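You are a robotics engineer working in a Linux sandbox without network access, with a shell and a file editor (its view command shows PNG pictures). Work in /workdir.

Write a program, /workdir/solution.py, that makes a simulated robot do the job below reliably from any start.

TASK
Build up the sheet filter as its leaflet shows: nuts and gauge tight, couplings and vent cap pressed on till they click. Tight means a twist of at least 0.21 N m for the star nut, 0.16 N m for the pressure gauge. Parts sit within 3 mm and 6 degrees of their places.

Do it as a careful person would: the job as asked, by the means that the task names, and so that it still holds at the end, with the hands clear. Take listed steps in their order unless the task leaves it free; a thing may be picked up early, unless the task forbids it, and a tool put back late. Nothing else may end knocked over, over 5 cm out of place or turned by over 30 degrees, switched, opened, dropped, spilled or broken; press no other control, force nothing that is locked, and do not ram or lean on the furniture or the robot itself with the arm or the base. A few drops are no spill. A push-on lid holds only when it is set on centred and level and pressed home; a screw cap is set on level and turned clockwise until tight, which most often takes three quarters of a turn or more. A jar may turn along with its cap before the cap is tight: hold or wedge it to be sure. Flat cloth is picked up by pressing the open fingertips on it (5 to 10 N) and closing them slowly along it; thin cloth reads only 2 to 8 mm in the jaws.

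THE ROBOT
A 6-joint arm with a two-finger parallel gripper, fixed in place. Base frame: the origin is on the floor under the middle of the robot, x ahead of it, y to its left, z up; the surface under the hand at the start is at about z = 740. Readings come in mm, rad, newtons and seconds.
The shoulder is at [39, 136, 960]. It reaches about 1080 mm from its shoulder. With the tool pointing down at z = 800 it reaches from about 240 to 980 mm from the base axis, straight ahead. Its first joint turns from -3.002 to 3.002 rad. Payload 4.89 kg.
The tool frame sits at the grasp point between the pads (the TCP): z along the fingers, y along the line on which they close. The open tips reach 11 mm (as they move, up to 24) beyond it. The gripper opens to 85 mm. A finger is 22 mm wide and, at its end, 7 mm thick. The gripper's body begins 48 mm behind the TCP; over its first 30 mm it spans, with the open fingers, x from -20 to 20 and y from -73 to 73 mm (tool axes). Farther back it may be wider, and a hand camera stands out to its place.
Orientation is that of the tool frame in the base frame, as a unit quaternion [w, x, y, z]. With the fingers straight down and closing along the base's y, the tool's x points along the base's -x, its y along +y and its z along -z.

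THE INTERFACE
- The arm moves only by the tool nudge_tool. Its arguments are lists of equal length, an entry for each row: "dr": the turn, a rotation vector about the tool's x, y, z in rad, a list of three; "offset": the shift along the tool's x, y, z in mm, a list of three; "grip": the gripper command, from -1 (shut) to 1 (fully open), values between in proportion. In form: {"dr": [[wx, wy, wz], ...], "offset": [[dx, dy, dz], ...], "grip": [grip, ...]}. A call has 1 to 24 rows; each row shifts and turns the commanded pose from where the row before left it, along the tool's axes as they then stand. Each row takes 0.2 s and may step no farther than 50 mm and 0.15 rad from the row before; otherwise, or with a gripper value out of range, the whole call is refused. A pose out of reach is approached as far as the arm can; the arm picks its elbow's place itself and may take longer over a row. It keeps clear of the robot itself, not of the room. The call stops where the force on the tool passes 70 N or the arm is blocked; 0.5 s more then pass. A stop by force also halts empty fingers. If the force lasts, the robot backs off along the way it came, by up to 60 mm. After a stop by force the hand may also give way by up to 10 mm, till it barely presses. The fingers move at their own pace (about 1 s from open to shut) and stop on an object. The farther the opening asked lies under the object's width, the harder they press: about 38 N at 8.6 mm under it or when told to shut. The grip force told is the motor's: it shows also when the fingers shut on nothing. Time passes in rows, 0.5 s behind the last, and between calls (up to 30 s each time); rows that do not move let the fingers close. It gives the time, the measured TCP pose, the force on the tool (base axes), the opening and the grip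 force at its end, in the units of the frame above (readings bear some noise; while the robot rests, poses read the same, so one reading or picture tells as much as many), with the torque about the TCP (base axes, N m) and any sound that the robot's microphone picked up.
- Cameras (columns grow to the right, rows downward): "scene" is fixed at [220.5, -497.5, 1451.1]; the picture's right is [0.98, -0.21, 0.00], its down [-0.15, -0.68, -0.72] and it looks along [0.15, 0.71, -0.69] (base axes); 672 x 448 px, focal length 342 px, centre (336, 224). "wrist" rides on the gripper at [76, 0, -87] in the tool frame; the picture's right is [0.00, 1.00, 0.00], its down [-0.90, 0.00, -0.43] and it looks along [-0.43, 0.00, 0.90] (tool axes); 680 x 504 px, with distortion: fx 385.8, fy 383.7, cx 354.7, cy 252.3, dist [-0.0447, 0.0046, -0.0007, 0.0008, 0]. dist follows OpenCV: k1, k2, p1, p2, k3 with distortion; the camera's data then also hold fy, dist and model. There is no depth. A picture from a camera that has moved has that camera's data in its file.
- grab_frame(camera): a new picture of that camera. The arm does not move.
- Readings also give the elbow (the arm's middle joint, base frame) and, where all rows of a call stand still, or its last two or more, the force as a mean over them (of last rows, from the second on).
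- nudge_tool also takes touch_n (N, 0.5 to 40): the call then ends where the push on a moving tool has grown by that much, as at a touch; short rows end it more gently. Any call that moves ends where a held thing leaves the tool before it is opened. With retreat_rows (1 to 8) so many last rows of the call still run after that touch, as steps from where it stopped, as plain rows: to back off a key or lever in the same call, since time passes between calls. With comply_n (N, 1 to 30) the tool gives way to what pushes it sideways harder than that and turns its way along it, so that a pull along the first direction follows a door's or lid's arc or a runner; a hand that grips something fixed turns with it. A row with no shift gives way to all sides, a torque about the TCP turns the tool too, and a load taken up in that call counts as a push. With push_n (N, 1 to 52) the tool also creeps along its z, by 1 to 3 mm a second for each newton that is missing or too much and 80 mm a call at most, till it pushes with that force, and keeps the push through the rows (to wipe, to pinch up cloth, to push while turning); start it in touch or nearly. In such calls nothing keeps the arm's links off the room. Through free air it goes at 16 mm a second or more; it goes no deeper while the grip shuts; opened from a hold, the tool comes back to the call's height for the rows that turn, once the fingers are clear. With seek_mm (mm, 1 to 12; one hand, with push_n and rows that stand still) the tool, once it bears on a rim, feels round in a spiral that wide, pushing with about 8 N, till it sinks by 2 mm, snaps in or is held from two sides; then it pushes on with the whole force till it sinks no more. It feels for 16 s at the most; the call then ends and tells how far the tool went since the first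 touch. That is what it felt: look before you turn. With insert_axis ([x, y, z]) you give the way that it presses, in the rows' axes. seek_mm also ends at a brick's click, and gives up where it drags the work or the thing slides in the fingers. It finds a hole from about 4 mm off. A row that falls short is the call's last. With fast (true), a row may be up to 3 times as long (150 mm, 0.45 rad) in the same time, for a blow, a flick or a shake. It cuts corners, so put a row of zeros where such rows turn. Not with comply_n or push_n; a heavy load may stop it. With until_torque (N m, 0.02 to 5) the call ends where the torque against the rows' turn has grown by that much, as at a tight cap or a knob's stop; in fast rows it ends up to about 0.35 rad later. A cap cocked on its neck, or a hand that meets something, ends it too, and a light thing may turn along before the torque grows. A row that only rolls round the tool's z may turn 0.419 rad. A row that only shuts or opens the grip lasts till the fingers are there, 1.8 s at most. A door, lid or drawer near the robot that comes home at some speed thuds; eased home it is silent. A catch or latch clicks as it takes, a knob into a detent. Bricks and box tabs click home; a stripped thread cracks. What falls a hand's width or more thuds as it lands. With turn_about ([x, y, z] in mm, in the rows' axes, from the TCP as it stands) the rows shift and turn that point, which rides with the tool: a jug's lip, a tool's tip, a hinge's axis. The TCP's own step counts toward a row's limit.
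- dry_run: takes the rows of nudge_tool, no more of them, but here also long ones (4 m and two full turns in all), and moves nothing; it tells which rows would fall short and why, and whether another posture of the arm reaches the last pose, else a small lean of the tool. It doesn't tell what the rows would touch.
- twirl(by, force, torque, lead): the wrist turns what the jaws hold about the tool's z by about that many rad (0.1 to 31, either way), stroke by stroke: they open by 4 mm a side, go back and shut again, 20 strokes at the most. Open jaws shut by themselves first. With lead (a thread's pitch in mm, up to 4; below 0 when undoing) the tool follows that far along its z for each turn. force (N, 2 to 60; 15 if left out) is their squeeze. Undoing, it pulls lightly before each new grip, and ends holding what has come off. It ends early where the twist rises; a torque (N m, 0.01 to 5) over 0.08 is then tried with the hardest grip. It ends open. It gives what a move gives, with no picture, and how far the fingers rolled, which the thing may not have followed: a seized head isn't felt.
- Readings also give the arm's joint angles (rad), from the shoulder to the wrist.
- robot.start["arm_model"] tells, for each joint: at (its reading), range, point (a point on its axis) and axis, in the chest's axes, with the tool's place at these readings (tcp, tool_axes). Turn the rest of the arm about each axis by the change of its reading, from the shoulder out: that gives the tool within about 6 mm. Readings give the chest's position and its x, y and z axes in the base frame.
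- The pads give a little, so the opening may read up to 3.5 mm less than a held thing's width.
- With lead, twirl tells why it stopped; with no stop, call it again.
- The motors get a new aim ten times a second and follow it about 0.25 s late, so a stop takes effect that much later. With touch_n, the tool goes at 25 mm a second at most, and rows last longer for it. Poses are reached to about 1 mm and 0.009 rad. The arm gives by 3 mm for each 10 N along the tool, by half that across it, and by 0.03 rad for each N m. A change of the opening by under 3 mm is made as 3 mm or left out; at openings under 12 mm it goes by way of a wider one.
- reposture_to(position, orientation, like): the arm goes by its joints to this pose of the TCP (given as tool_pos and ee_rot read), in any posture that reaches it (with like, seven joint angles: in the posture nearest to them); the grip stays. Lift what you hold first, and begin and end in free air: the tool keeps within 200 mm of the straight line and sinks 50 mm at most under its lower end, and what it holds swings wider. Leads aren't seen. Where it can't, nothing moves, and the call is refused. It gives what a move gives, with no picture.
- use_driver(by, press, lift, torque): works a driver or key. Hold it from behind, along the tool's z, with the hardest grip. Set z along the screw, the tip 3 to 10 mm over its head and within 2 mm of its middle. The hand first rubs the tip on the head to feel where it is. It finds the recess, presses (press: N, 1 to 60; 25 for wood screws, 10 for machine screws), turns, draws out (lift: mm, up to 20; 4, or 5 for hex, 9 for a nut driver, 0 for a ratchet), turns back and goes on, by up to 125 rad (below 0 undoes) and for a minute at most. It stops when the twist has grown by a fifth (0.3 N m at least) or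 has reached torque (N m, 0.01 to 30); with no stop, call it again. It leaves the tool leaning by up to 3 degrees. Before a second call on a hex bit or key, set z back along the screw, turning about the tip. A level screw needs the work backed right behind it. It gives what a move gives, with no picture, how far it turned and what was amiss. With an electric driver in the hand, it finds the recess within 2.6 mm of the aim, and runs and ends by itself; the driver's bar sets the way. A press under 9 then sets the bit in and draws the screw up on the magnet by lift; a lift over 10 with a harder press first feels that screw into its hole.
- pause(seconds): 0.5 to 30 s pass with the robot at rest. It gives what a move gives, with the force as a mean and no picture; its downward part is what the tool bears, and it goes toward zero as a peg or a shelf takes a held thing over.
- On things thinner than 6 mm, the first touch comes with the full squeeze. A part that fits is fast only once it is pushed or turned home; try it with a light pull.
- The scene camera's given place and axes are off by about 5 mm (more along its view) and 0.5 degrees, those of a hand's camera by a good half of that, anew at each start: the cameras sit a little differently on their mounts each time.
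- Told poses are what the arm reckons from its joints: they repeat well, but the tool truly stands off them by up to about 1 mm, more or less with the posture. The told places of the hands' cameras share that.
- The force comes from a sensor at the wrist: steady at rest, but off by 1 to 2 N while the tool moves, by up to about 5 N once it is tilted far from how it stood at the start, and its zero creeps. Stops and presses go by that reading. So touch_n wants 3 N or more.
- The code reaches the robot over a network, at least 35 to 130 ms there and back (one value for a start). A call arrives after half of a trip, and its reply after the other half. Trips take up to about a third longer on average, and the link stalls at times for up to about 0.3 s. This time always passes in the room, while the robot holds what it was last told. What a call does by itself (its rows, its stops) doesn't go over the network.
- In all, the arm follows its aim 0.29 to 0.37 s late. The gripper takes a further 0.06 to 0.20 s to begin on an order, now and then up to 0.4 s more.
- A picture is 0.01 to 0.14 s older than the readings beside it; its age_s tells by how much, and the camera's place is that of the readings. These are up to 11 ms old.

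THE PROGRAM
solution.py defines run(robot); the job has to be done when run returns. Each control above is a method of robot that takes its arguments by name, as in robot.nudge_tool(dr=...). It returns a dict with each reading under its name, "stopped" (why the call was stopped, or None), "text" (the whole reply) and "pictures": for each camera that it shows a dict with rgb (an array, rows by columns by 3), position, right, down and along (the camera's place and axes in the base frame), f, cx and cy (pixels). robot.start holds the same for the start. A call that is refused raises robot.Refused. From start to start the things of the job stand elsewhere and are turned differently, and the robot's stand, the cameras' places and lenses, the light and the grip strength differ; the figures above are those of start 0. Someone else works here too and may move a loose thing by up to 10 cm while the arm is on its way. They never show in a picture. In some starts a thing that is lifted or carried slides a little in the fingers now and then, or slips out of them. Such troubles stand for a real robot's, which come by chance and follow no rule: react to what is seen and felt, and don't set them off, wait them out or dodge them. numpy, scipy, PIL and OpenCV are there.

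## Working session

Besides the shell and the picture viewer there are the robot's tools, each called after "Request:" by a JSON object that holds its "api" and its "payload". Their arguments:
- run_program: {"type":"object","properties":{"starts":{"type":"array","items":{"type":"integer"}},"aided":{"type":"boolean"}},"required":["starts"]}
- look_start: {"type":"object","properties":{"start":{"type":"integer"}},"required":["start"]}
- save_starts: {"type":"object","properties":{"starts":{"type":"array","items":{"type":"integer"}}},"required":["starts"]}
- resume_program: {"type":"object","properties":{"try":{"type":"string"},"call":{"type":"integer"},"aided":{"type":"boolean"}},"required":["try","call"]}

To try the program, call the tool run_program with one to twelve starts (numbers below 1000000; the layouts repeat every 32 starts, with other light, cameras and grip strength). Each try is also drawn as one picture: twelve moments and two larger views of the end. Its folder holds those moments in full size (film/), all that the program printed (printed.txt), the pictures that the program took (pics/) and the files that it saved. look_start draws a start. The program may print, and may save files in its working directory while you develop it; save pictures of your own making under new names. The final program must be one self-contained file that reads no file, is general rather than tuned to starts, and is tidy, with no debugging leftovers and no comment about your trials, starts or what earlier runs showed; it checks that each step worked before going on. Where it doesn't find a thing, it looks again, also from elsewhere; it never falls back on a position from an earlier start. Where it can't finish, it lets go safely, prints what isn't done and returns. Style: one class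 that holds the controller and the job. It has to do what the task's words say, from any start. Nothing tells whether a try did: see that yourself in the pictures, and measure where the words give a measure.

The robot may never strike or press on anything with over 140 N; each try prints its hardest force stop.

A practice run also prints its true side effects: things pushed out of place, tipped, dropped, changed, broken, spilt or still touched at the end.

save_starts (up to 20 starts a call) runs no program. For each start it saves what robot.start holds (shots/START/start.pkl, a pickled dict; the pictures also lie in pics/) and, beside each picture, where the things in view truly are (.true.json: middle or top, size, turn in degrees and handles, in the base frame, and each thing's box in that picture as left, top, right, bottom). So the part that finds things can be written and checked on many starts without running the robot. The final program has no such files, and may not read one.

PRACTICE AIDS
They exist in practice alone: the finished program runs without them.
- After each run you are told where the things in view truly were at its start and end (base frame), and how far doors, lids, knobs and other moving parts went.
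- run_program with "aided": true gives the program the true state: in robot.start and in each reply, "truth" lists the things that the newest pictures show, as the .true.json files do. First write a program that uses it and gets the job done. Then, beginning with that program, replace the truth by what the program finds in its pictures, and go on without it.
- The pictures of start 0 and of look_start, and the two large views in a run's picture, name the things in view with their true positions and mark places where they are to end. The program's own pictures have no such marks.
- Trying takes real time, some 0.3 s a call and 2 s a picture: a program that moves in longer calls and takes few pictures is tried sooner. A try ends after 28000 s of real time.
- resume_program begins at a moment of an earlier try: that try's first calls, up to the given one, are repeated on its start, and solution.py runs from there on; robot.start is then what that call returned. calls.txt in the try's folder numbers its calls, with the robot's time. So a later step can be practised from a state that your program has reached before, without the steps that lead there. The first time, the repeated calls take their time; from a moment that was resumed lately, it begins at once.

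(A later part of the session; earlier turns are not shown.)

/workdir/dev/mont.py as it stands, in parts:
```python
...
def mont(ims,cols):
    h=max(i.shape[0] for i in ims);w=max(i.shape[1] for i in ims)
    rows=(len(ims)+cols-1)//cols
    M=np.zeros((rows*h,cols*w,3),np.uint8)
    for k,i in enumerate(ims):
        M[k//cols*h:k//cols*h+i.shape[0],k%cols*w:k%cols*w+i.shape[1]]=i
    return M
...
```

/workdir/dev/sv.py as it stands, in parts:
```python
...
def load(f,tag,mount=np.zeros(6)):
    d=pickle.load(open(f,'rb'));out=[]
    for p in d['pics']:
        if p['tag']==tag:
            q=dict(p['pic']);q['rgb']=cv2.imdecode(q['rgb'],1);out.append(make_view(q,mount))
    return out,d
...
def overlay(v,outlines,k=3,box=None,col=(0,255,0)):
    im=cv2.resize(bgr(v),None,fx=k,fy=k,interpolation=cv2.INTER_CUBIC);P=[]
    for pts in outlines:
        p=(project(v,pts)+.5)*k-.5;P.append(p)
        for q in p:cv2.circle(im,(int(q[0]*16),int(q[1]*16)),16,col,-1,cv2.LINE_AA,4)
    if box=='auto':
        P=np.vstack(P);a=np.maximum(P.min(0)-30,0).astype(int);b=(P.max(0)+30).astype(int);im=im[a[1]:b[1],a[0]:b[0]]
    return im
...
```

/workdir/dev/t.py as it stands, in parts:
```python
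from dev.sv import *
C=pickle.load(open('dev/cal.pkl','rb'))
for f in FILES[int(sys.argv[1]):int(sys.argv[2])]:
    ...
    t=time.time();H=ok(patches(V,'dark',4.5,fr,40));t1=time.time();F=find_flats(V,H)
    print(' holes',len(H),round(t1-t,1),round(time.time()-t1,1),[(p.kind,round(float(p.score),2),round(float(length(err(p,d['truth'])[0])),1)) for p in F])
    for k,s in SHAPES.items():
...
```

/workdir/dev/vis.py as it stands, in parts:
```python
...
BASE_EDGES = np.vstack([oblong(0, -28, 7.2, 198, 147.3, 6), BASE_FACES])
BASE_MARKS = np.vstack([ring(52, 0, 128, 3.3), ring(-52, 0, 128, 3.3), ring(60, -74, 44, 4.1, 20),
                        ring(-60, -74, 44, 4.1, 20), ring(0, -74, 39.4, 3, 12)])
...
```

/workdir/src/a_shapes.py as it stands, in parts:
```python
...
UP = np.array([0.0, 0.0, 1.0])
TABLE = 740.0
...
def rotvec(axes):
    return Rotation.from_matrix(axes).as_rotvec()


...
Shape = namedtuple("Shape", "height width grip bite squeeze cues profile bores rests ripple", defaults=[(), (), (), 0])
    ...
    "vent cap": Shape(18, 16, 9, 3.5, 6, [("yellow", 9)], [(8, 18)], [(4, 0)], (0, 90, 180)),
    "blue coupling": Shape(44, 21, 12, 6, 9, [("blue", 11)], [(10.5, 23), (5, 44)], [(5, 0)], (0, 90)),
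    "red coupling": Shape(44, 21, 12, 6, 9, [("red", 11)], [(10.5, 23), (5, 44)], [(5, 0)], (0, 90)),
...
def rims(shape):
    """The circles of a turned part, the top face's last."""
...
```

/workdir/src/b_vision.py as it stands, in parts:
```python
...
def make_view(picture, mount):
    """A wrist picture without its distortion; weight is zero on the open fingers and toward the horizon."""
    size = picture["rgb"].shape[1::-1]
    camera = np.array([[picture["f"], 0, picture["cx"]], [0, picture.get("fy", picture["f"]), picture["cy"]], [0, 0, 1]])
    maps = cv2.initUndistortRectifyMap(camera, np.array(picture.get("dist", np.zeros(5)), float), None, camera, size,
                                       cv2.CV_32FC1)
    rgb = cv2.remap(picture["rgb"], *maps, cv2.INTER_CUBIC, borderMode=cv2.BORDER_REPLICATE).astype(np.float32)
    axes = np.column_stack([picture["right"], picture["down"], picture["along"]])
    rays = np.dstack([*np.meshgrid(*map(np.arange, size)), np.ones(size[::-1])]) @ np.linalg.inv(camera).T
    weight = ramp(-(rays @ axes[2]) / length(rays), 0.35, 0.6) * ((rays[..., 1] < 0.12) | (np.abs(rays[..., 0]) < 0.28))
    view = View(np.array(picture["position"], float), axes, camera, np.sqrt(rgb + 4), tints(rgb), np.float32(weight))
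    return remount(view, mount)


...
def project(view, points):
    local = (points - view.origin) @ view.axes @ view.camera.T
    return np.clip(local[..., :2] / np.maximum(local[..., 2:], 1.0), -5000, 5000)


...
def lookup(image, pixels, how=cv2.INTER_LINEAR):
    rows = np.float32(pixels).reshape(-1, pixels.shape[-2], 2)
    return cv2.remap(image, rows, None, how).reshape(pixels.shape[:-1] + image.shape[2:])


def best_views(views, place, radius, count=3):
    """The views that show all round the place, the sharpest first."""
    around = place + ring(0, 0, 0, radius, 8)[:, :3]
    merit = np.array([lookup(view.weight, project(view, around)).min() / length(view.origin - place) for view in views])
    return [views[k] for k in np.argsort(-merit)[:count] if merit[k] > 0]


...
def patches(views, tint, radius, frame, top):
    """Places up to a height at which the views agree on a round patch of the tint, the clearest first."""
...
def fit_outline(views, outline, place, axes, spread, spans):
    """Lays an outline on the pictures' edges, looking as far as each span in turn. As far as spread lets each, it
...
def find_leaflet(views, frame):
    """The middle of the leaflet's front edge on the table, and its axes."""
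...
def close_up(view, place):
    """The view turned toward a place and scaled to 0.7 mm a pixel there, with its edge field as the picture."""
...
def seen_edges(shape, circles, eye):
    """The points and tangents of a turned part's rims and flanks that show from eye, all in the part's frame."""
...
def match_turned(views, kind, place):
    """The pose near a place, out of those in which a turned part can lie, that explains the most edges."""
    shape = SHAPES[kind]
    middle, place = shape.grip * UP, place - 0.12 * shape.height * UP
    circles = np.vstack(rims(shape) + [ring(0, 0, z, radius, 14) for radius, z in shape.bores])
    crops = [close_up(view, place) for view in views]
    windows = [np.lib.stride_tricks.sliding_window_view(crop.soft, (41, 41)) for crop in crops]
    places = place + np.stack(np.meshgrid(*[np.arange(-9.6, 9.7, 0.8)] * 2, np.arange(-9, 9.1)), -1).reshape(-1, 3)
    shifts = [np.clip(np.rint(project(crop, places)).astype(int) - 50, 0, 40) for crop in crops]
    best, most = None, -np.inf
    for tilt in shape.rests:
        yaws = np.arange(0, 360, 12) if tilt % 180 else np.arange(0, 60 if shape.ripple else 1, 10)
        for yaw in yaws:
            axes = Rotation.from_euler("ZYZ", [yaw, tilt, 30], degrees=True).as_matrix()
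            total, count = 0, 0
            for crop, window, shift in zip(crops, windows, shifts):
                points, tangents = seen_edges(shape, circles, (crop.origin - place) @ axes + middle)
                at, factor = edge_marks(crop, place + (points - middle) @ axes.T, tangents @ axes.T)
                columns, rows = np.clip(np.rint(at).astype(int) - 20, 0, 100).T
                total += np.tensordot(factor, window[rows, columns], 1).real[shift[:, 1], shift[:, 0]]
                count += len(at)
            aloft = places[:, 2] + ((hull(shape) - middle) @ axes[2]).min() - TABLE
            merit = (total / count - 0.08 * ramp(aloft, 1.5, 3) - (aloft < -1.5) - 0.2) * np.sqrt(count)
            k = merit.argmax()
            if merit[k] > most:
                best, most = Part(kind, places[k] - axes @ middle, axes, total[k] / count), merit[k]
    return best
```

View /workdir/dev/a.png

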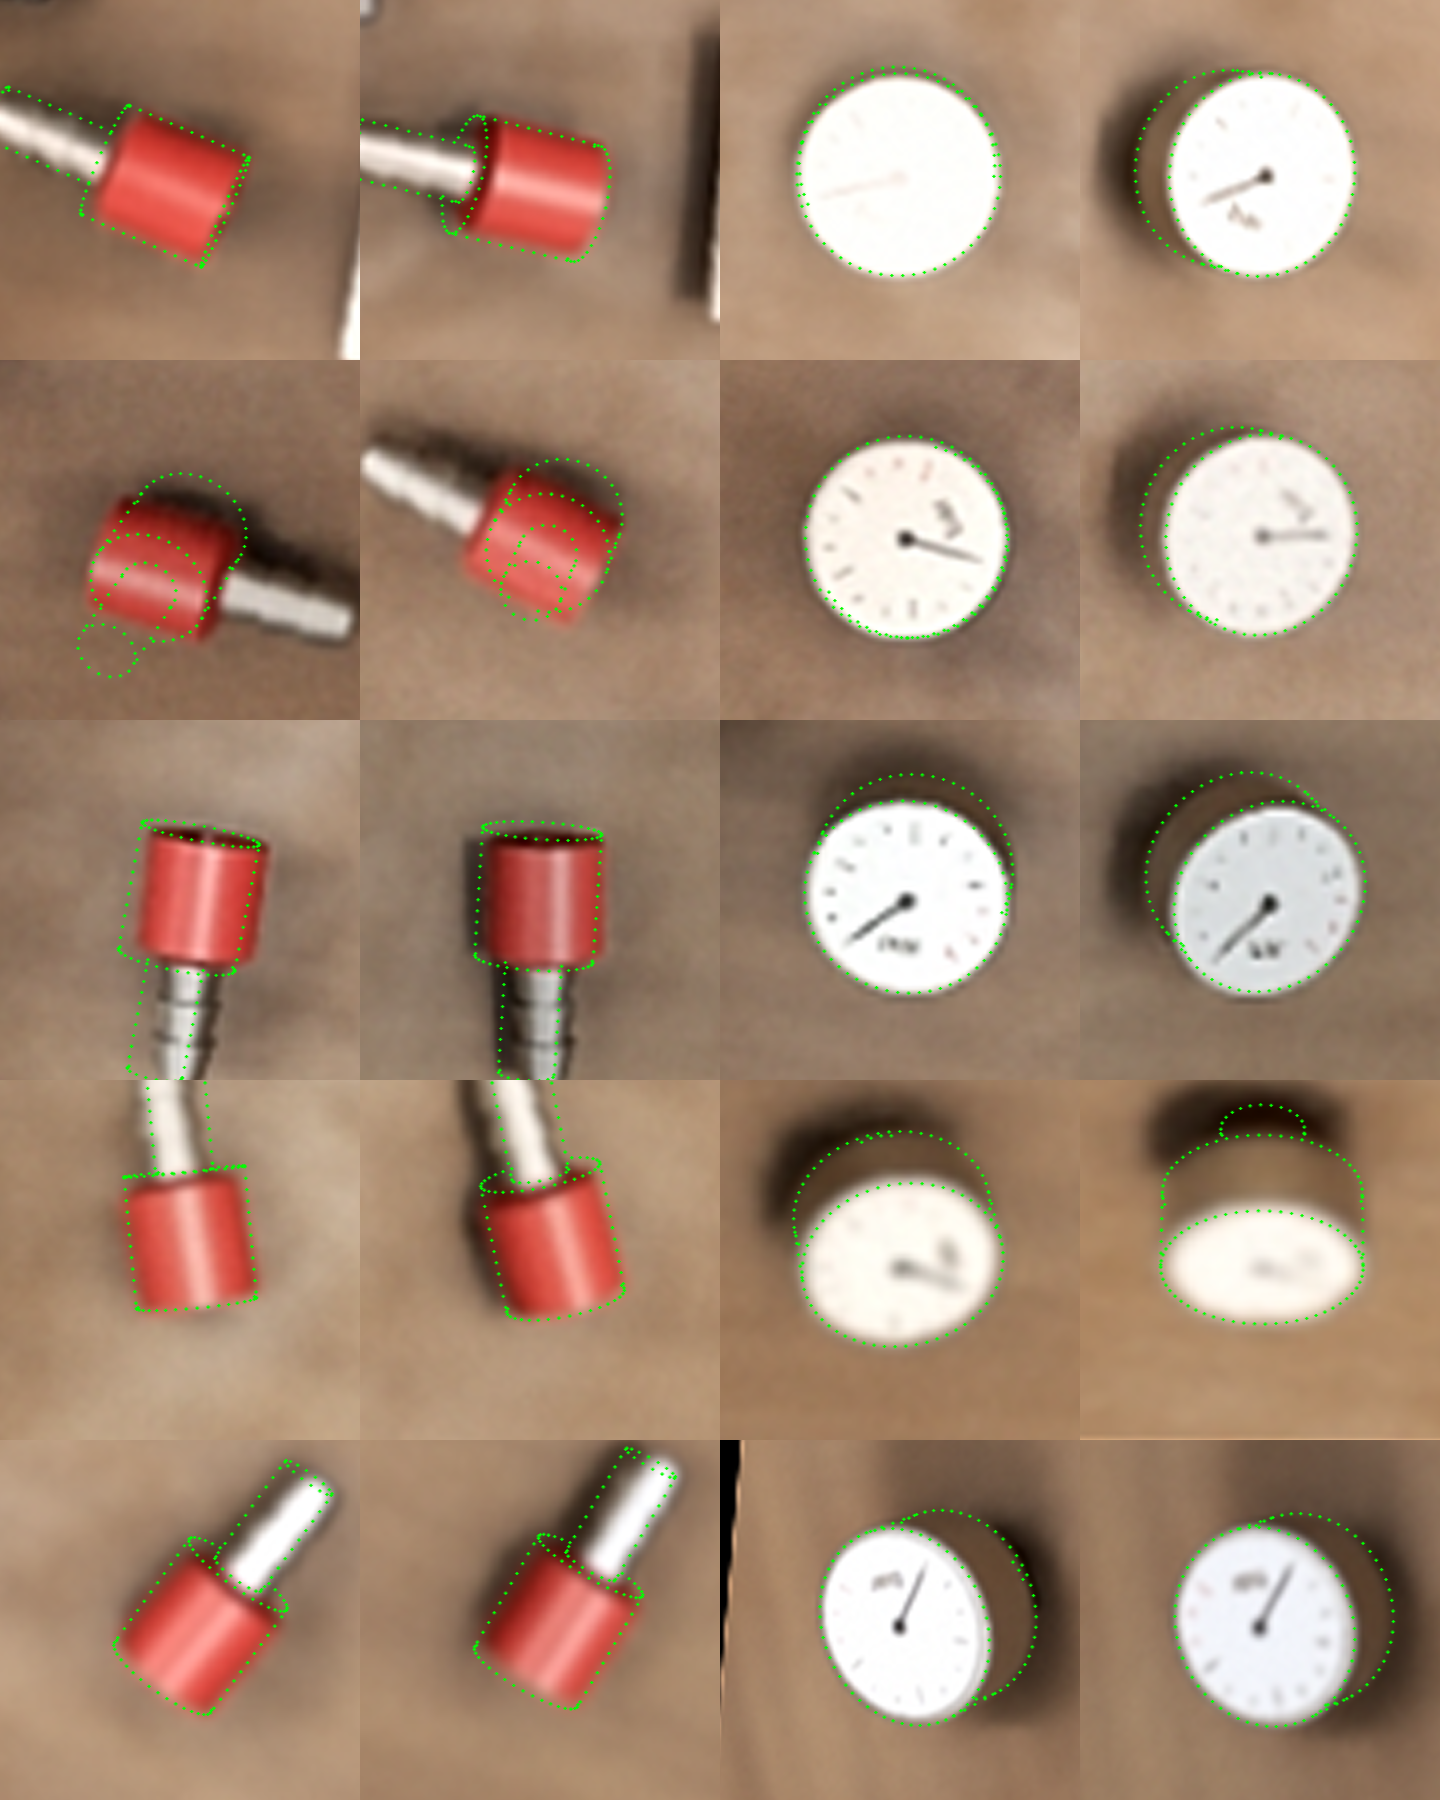

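```bash
cd /workdir; export OMP_NUM_THREADS=1 OPENBLAS_NUM_THREADS=1; python - <<'E'
s=open('src/b_vision.py').read()
s=s.replace("middle, place = shape.grip * UP, place - 0.12 * shape.height * UP","middle, place = shape.grip * UP, np.array([*place[:2], max(place[2] - 3, TABLE + 10)])")
s=s.replace("np.arange(-9, 9.1)","np.arange(-11, 11.1)").replace("np.arange(0, 360, 12) if","np.arange(0, 360, 10) if")
open('src/b_vision.py','w').write(s)
s=open('src/a_shapes.py').read()
s=s.replace("[(10.5, 23), (5, 44)]","[(10.4, 21), (3.3, 44)]").replace("Shape(44, 21, 12, 6,","Shape(44, 21, 11, 6,")
open('src/a_shapes.py','w').write(s)
s=open('dev/t.py').read()
s=s.replace("u[:4]","u[:3]").replace("for p in F])","for p in sorted(F,key=lambda p:-p.score)[:9]])")
open('dev/t.py','w').write(s)
E
(python -m dev.t 0 5 > /tmp/o1 & python -m dev.t 5 10 > /tmp/o2; wait); cat /tmp/o1 /tmp/o2 | sed "s/'//g; s/, / /g"
```

```text
runs/019_start1/survey.pkl leaflet [ -1.17  94.5  133.  ] 0.1 0.81 0.2
 holes 154 0.4 3.9 [(red plate 1.0 1.6) (cover 0.99 1.2) (blue plate 0.98 1.5) (sheet 0.97 1.5) (sheet 0.97 1.1) (blue plate 0.96 1.2) (sheet 0.96 1.4) (sheet 0.95 1.8) (sheet 0.68 233.3)]
  collar 160 3.7 [(0.64 1.1 0) (0.59 1.5 0) (0.37 199.1 90)]
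  nut 67 12.9 [(0.56 1.3 0) (0.55 1.0 0) (0.32 245.5 90)]
  gauge 35 7.1 [(0.6 1.4 0) (0.23 186.0 90) (0.2 193.1 90)]
  vent cap 6 0.8 [(0.65 1.1 0) (0.33 568.9 0) (0.31 211.5 0)]
  blue coupling 12 1.4 [(0.43 2.1 90) (0.24 389.5 90) (0.23 241.5 90)]
  red coupling 8 1.0 [(0.42 1.2 90) (0.21 522.3 90) (0.21 88.3 0)]
runs/020_start0/survey.pkl leaflet [ -0.6   95.39 133.  ] -0.1 0.77 0.1
 holes 151 0.2 2.9 [(blue plate 1.0 1.7) (red plate 1.0 1.2) (sheet 0.99 1.9) (cover 0.97 1.1) (blue plate 0.97 0.9) (sheet 0.97 1.5) (sheet 0.96 1.0) (sheet 0.92 1.2) (cover 0.71 268.8)]
  collar 156 3.1 [(0.61 1.3 0) (0.61 0.8 0) (0.35 251.3 90)]
  nut 62 11.0 [(0.54 0.5 0) (0.53 1.7 0) (0.31 139.9 90)]
  gauge 39 7.4 [(0.65 1.3 0) (0.25 474.9 0) (0.23 529.5 90)]
  vent cap 5 0.6 [(0.65 1.1 0) (0.34 245.4 90) (0.31 235.4 0)]
  blue coupling 12 1.3 [(0.48 0.8 90) (0.25 338.5 90) (0.24 390.9 90)]
  red coupling 10 1.2 [(0.39 1.7 90) (0.26 168.0 90) (0.24 113.0 90)]
runs/020_start11/survey.pkl leaflet [ -4.42  92.84 133.  ] -0.4 0.78 0.2
 holes 219 0.3 4.0 [(cover 0.94 5.2) (sheet 0.92 3.6) (sheet 0.88 3.5) (blue plate 0.86 1.1) (sheet 0.8 1.4) (cover 0.79 421.4) (red plate 0.78 2.9) (blue plate 0.73 2.6) (sheet 0.73 2.4)]
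  collar 225 3.7 [(0.52 2.7 0) (0.51 2.6 0) (0.33 443.4 0)]
  nut 82 12.7 [(0.49 2.1 0) (0.44 2.5 0) (0.33 489.0 90)]
  gauge 34 8.3 [(0.57 2.0 0) (0.24 147.9 90) (0.23 485.1 90)]
  vent cap 6 1.2 [(0.67 3.1 0) (0.32 519.7 0) (0.3 446.5 0)]
  blue coupling 12 1.8 [(0.39 2.4 90) (0.32 281.2 90) (0.32 209.3 90)]
  red coupling 10 1.3 [(0.33 2.0 90) (0.18 717.9 90) (0.17 924.3 0)]
runs/020_start19/survey.pkl leaflet [  0.67  97.47 133.  ] 0.1 0.82 0.2
 holes 123 0.6 2.9 [(sheet 0.99 2.1) (cover 0.99 0.8) (blue plate 0.97 1.6) (sheet 0.97 1.8) (sheet 0.93 1.7) (blue plate 0.93 1.5) (sheet 0.92 1.7) (red plate 0.81 1.8) (sheet 0.72 243.8)]
  collar 128 4.4 [(0.59 0.5 0) (0.58 1.0 0) (0.43 325.3 90)]
  nut 53 12.4 [(0.53 1.5 0) (0.47 2.1 0) (0.28 131.7 90)]
  gauge 35 6.9 [(0.6 2.4 0) (0.2 330.6 53) (0.2 311.2 53)]
  vent cap 5 0.5 [(0.65 1.4 0) (0.36 342.4 90) (0.28 502.6 180)]
  blue coupling 13 1.3 [(0.26 568.4 90) (0.2 547.0 90) (0.2 694.9 90)]
  red coupling 11 1.2 [(0.36 1.4 90) (0.28 550.7 90) (0.25 305.5 90)]
runs/020_start20/survey.pkl leaflet [  2.6   93.73 133.  ] 0.2 0.83 0.1
 holes 175 0.3 3.6 [(blue plate 0.94 2.2) (sheet 0.93 2.6) (cover 0.93 0.6) (red plate 0.9 1.0) (sheet 0.9 0.8) (blue plate 0.87 1.6) (sheet 0.84 1.2) (sheet 0.81 0.5) (cover 0.59 236.1)]
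  collar 180 3.5 [(0.6 2.1 0) (0.55 1.5 0) (0.37 603.0 90)]
  nut 75 10.5 [(0.55 1.2 0) (0.53 1.5 0) (0.31 177.3 53)]
  gauge 36 7.7 [(0.59 0.4 0) (0.28 209.3 90) (0.27 489.4 53)]
  vent cap 5 0.9 [(0.64 1.1 0) (0.35 764.6 0) (0.33 502.4 90)]
  blue coupling 10 1.3 [(0.5 1.7 90) (0.29 628.9 90) (0.25 556.9 90)]
  red coupling 9 1.3 [(0.35 0.5 90) (0.22 816.9 90) (0.22 599.8 90)]
runs/020_start21/survey.pkl leaflet [ -2.06  94.95 133.  ] 0.6 0.79 0.2
 holes 184 0.4 3.1 [(blue plate 0.83 2.0) (sheet 0.74 2.4) (red plate 0.7 4.8) (blue plate 0.68 2.4) (cover 0.63 317.2) (cover 0.63 276.4) (sheet 0.63 2.1) (blue plate 0.61 33.6) (sheet 0.58 1.8)]
  collar 190 3.8 [(0.48 2.1 0) (0.41 2.4 0) (0.38 365.2 90)]
  nut 85 11.4 [(0.47 2.0 0) (0.41 1.2 0) (0.3 351.0 90)]
  gauge 36 7.5 [(0.47 1.3 0) (0.24 606.7 90) (0.2 589.3 53)]
  vent cap 6 0.8 [(0.5 1.2 0) (0.31 584.5 90) (0.3 319.7 0)]
  blue coupling 12 1.5 [(0.36 0.8 90) (0.24 387.9 90) (0.22 382.1 90)]
  red coupling 8 1.2 [(0.32 1.9 90) (0.22 240.3 90) (0.22 254.0 90)]Traceback (most recent call last):
  File "<frozen runpy>", line 203, in _run_module_as_main
  File "<frozen runpy>", line 88, in _run_code
  File "/workdir/dev/t.py", line 5, in <module>
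    L=find_leaflet(V,fr);tl=[t for t in d['truth'] if t['name']=='filter leaflet'][0]
                            ~~~~~~~~~~~~~~~~~~~~~~~~~~~~~~~~~~~~~~~~~~~~~~~~~~~~~~^^^
IndexError: list index out of range
```

```bash
cd /workdir; export OMP_NUM_THREADS=1 OPENBLAS_NUM_THREADS=1; cat > dev/t2.py <<'E'
from dev.sv import *
C=pickle.load(open('dev/cal.pkl','rb'));ims=[]
for f in [FILES[k] for k in (1,2,5)]:
  V,d=load(f,'survey',C[f][2]);fr=Part('base',C[f][0],C[f][1],1)
  P=[p for p in d['pics'] if p['tag'] in('survey','cal')]
  print(f,[p['pic'].get('age_s') for p in P])
  print(np.array([(p['pic']['position']-p['pose'][0])@p['pose'][1] for p in P]).T)
  V+=load(f,'cal',C[f][2])[0]
  for i,v in enumerate(V):
    if best_views([v],fr.place+fr.axes@[0,-30,20],60):
        g=fit_outline([v],BASE_EDGES,fr.place,fr.axes,[5,5,0,0,0,.02,.3],(5,3,2,1));print(i,g.place-fr.place,np.degrees(rotvec(fr.axes.T@g.axes))[2].round(2),round(g.hits,2),v.origin-fr.place)
f=FILES[3];V,d=load(f,'survey',C[f][2]);fr=Part('base',C[f][0],C[f][1],1)
for t in d['truth']:
    if 'coupl' in t['name']:c=np.array(t['centre'],float);print((c-fr.place)@fr.axes,[lookup(v.weight,project(v,c[None]))[0].round(2) for v in V])
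print(patches(V,'blue',11,fr,40))
E
python -m dev.t2
```

```text
runs/020_start0/survey.pkl [0.037, 0.04, 0.029, 0.044, 0.033, 0.033, 0.02, 0.018, 0.016, 0.032, 0.026, 0.029, 0.043, 0.013, 0.042]
[[ 76.15  76.08  76.39  76.27  76.09  76.27  75.83  75.96  76.1   75.99  76.49  76.32  76.22  76.63  76.63]
 [ -0.42   0.13   0.02   0.21   0.16   0.34   0.15   0.05   0.05  -0.24  -0.4   -0.07   0.14   0.38   0.02]
 [-86.7  -86.88 -86.79 -87.1  -86.79 -86.42 -86.7  -87.2  -86.43 -86.64 -87.14 -86.78 -86.68 -86.97 -86.97]]
2 [ 1.06 -0.7  -0.  ] 0.02 0.8 [-232.63 -205.88  418.08]
3 [ 0.23 -0.19 -0.  ] -0.01 0.67 [-102.77 -317.43  418.69]
10 [ 0.22  0.18 -0.  ] 0.03 0.72 [  4.15 -47.82 268.39]
11 [ 0.11 -0.02 -0.  ] 0.01 0.81 [-50.68 -50.82 268.08]
12 [ 0.17  0.09 -0.  ] -0.02 0.73 [-53.38   3.21 268.17]
13 [ 0.59 -0.03 -0.  ] -0.01 0.74 [  1.94   5.93 268.79]
14 [ 0.19  0.13 -0.  ] 0.07 0.83 [  1.44   6.03 344.09]
runs/020_start11/survey.pkl [0.04, 0.023, 0.023, 0.05, 0.034, 0.05, 0.024, 0.03, 0.047, 0.03, 0.041, 0.034, 0.027, 0.044, 0.028]
[[ 76.34  76.05  75.89  76.02  75.91  75.99  76.3   75.76  75.98  75.74  76.08  75.94  76.1   76.46  76.9 ]
 [ -0.46   0.06   0.1    0.23   0.04  -0.26  -0.21  -0.05  -0.39  -0.15  -0.46  -0.3    0.3    0.4    0.09]
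 [-86.75 -86.56 -87.05 -86.65 -86.54 -86.91 -87.05 -86.87 -87.08 -87.44 -86.9  -86.9  -87.24 -86.76 -86.56]]
8 [-0.53 -1.37  0.  ] -0.14 0.69 [-158.37  118.44  425.02]
10 [ 0.53 -0.09  0.  ] -0.07 0.8 [ 10.04 -59.8  275.93]
11 [ 0.52 -0.44  0.  ] -0.02 0.85 [-50.54 -59.48 275.63]
12 [ 0.34 -0.21  0.  ] -0.07 0.74 [-50.21   0.89 276.44]
13 [ 0.4  -0.13  0.  ] -0.12 0.69 [ 10.47   1.17 275.43]
14 [ 0.42 -0.33  0.  ] -0.03 0.87 [ 10.56   0.47 350.53]
runs/020_start21/survey.pkl [0.032, 0.043, 0.018, 0.016, 0.014, 0.045, 0.032, 0.03, 0.034, 0.026, 0.034, 0.042, 0.031, 0.017, 0.018]
[[ 76.31  76.39  76.52  76.56  76.98  76.75  76.45  76.35  76.63  76.54  76.13  76.43  76.51  76.09  76.09]
 [  0.3    0.43   0.15  -0.12  -0.15  -0.23   0.2   -0.15   0.32   0.06   0.22   0.13  -0.38  -0.21  -0.35]
 [-86.91 -86.93 -86.84 -87.   -86.34 -87.36 -87.01 -86.79 -86.96 -87.05 -86.82 -86.74 -86.9  -86.86 -86.86]]
2 [ 0.42 -1.69  0.  ] 0.03 0.81 [-229.36 -218.44  426.6 ]
3 [ 1.2   0.03 -0.  ] -0.03 0.79 [-103.37 -332.32  427.3 ]
10 [ 0.04 -0.18  0.  ] -0.01 0.81 [  8.98 -56.48 277.41]
11 [-0.1   0.03  0.  ] 0.05 0.85 [-52.63 -56.25 277.72]
12 [ 0.11  0.15 -0.  ] 0.05 0.74 [-51.33   5.68 277.6 ]
13 [ 0.38 -0.01 -0.  ] 0.02 0.74 [  9.9    4.46 277.  ]
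14 [-0.01  0.03 -0.  ] 0.07 0.83 [  9.6    4.56 352.  ]
[-383.81   -9.04   10.  ] [np.float32(1.0), np.float32(1.0), np.float32(0.0), np.float32(0.0), np.float32(0.0), np.float32(0.0), np.float32(0.0), np.float32(0.0), np.float32(1.0), np.float32(1.0)]
[-366.28  -88.98   10.  ] [np.float32(1.0), np.float32(1.0), np.float32(0.0), np.float32(0.0), np.float32(0.0), np.float32(0.0), np.float32(0.0), np.float32(0.0), np.float32(1.0), np.float32(0.0)]
[[312.28 626.4  752.  ]
 [626.78 327.15 756.  ]
 [610.16 131.96 752.  ]
 [815.23 122.43 744.  ]
 [870.2  225.77 744.  ]
 [892.88 200.35 748.  ]
 [791.15 146.43 744.  ]
 [833.9  753.2  748.  ]
 [696.28 212.72 744.  ]
 [822.61 739.04 764.  ]
 [665.13 229.64 744.  ]
 [649.74 137.69 756.  ]
 [655.27 211.24 744.  ]
 [677.93 191.48 756.  ]
 [860.41 164.94 744.  ]]
```

```bash
cd /workdir; export OMP_NUM_THREADS=1 OPENBLAS_NUM_THREADS=1; cat > dev/t2.py <<'E'
from dev.sv import *
C=pickle.load(open('dev/cal.pkl','rb'));ims=[];out={}
for f in FILES:
    V,d=load(f,'cal',C[f][2]);W,_=load(f,'survey',C[f][2]);o,A,m0=C[f]
    W=best_views(W,o+A@[0,-35,50],70,4);S=[6,6,0,0,0,.03,.3,3,3,6,.005,.005,.005]
    b=fit_outline(V+W,np.vstack([BASE_MARKS,BASE_EDGES[-100:]]),o,A,S,(3,2,1.5,1));m=m0+b.mount
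    print(f[5:16],len(W),b.place-o,round(b.hits,2),b.mount[:3],b.mount[3:]*1e3);out[f]=(b.place,b.axes,m)
pickle.dump(out,open('dev/cal2.pkl','wb'))
f=FILES[3];V,d=load(f,'survey',C[f][2]);fr=Part('base',C[f][0],C[f][1],1);k='blue coupling';s=SHAPES[k]
p=patches(V,'blue',11,fr,40)[0];S=best_views(V,p,25);r=match_turned(S,k,p);print(len(S),r)
for v in S:
        c=close_up(v,p);H=c.camera@c.axes.T@v.axes@np.linalg.inv(v.camera)
        c2=c._replace(soft=cv2.warpPerspective(v.soft,H,(141,141),flags=cv2.INTER_CUBIC))
        pts,_=seen_edges(s,np.vstack(rims(s)),(v.origin-r.place)@r.axes)
        ims.append(overlay(c2,[r.place+pts@r.axes.T],3))
cv2.imwrite('dev/a.png',mont(ims,4))
E
python -m dev.t2
```

```text
019_start1/ 1 [ 0.06 -0.03 -0.  ] 0.92 [ 0.09 -0.07 -0.05] [-0.43 -0.71  1.04]
020_start0/ 1 [ 0.    0.08 -0.  ] 0.91 [-0.04  0.1   0.07] [ 0.51  0.72 -2.39]
020_start11 0 [ 0.07 -0.02  0.  ] 0.91 [ 0.08  0.01 -0.12] [-0.04 -0.38  0.06]
020_start19 1 [ 0.02 -0.06  0.  ] 0.84 [ 0.06 -0.07 -0.01] [-0.46 -0.54  0.88]
020_start20 2 [ 0.04 -0.08  0.  ] 0.88 [0.01 0.21 0.08] [ 1.02 -0.42  1.04]
020_start21 2 [-0.13  0.13  0.  ] 0.9 [-0.06 -0.16 -0.02] [-0.85  1.51 -5.52]
020_start22 1 [ 0.    0.05 -0.  ] 0.91 [-0.09 -0.05 -0.03] [-0.24  0.96 -1.9 ]
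020_start26 0 [ 0.02 -0.01  0.  ] 0.87 [0.11 0.02 0.01] [ 0.09 -0.63 -0.14]
020_start29 3 [-0.23 -0.15 -0.  ] 0.91 [-0.19 -0.02 -0.04] [-0.14  2.52 -6.8 ]
020_start4/ 0 [ 0.   -0.01  0.  ] 0.9 [ 0.01 -0.   -0.04] [-0.14  0.08 -0.54]
1 Part(kind='blue coupling', place=array([312.59, 636.43, 751.  ]), axes=array([[ 0.49,  0.85, -0.17],
       [-0.09, -0.15, -0.98],
       [-0.87,  0.5 ,  0.  ]]), score=np.float64(0.4664139115986434))
```

View /workdir/dev/a.png

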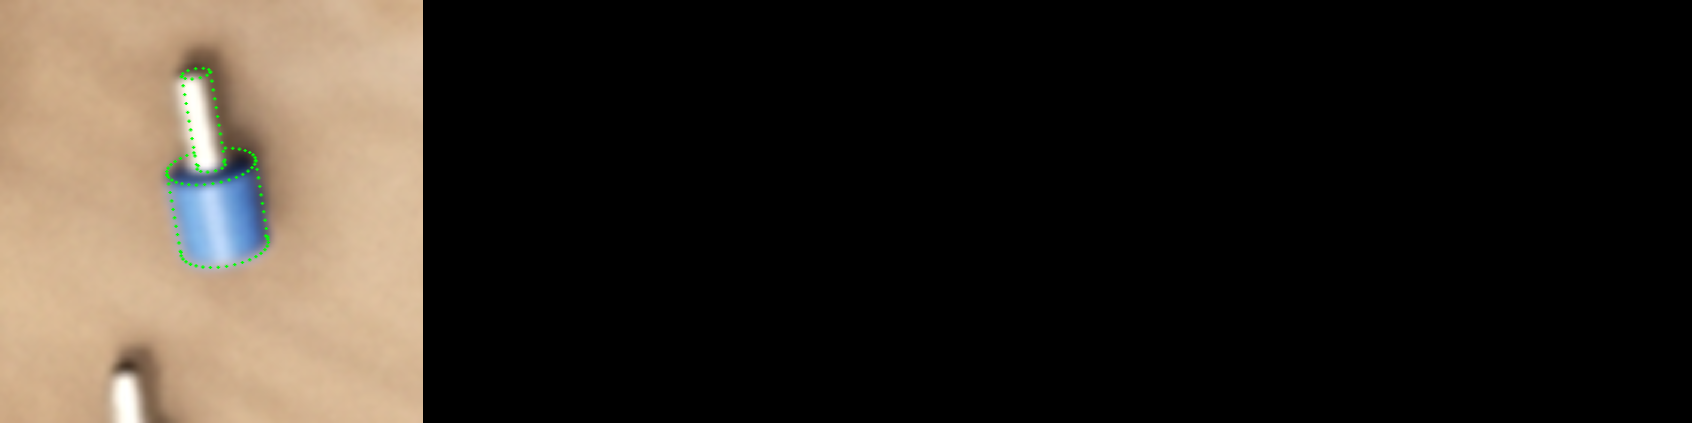

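```bash
cd /workdir; export OMP_NUM_THREADS=1 OPENBLAS_NUM_THREADS=1; cat > dev/t2.py <<'E'
from dev.sv import *
C=pickle.load(open('dev/cal2.pkl','rb'));ims=[]
for f,idx in ((FILES[1],(5,8)),(FILES[8],(7,9))):
  V,d=load(f,'survey',C[f][2]);fr=Part('base',C[f][0],C[f][1],1);L=find_leaflet(V,fr)
  def line(a,b):return L.place+np.linspace(a,b,25)@L.axes.T
  O=[line([s*210,0,0],[s*210,y,265]) for s in(-1,1) for y in (100,140,180)]+[line([s*210,0,0],[s*210,193,0]) for s in (-1,1)]
  for i in idx:ims.append(overlay(V[i],O,1.4))
  if len(ims)==2:
    st=pickle.load(open('shots/0/start.pkl','rb'));v=make_view(st['pictures']['scene'],np.zeros(6));sc=overlay(v,O,4,'auto')
cv2.imwrite('dev/a.png',mont(ims[:3]+[sc],2))
E
python -m dev.t2
```

```text
(no output)
```

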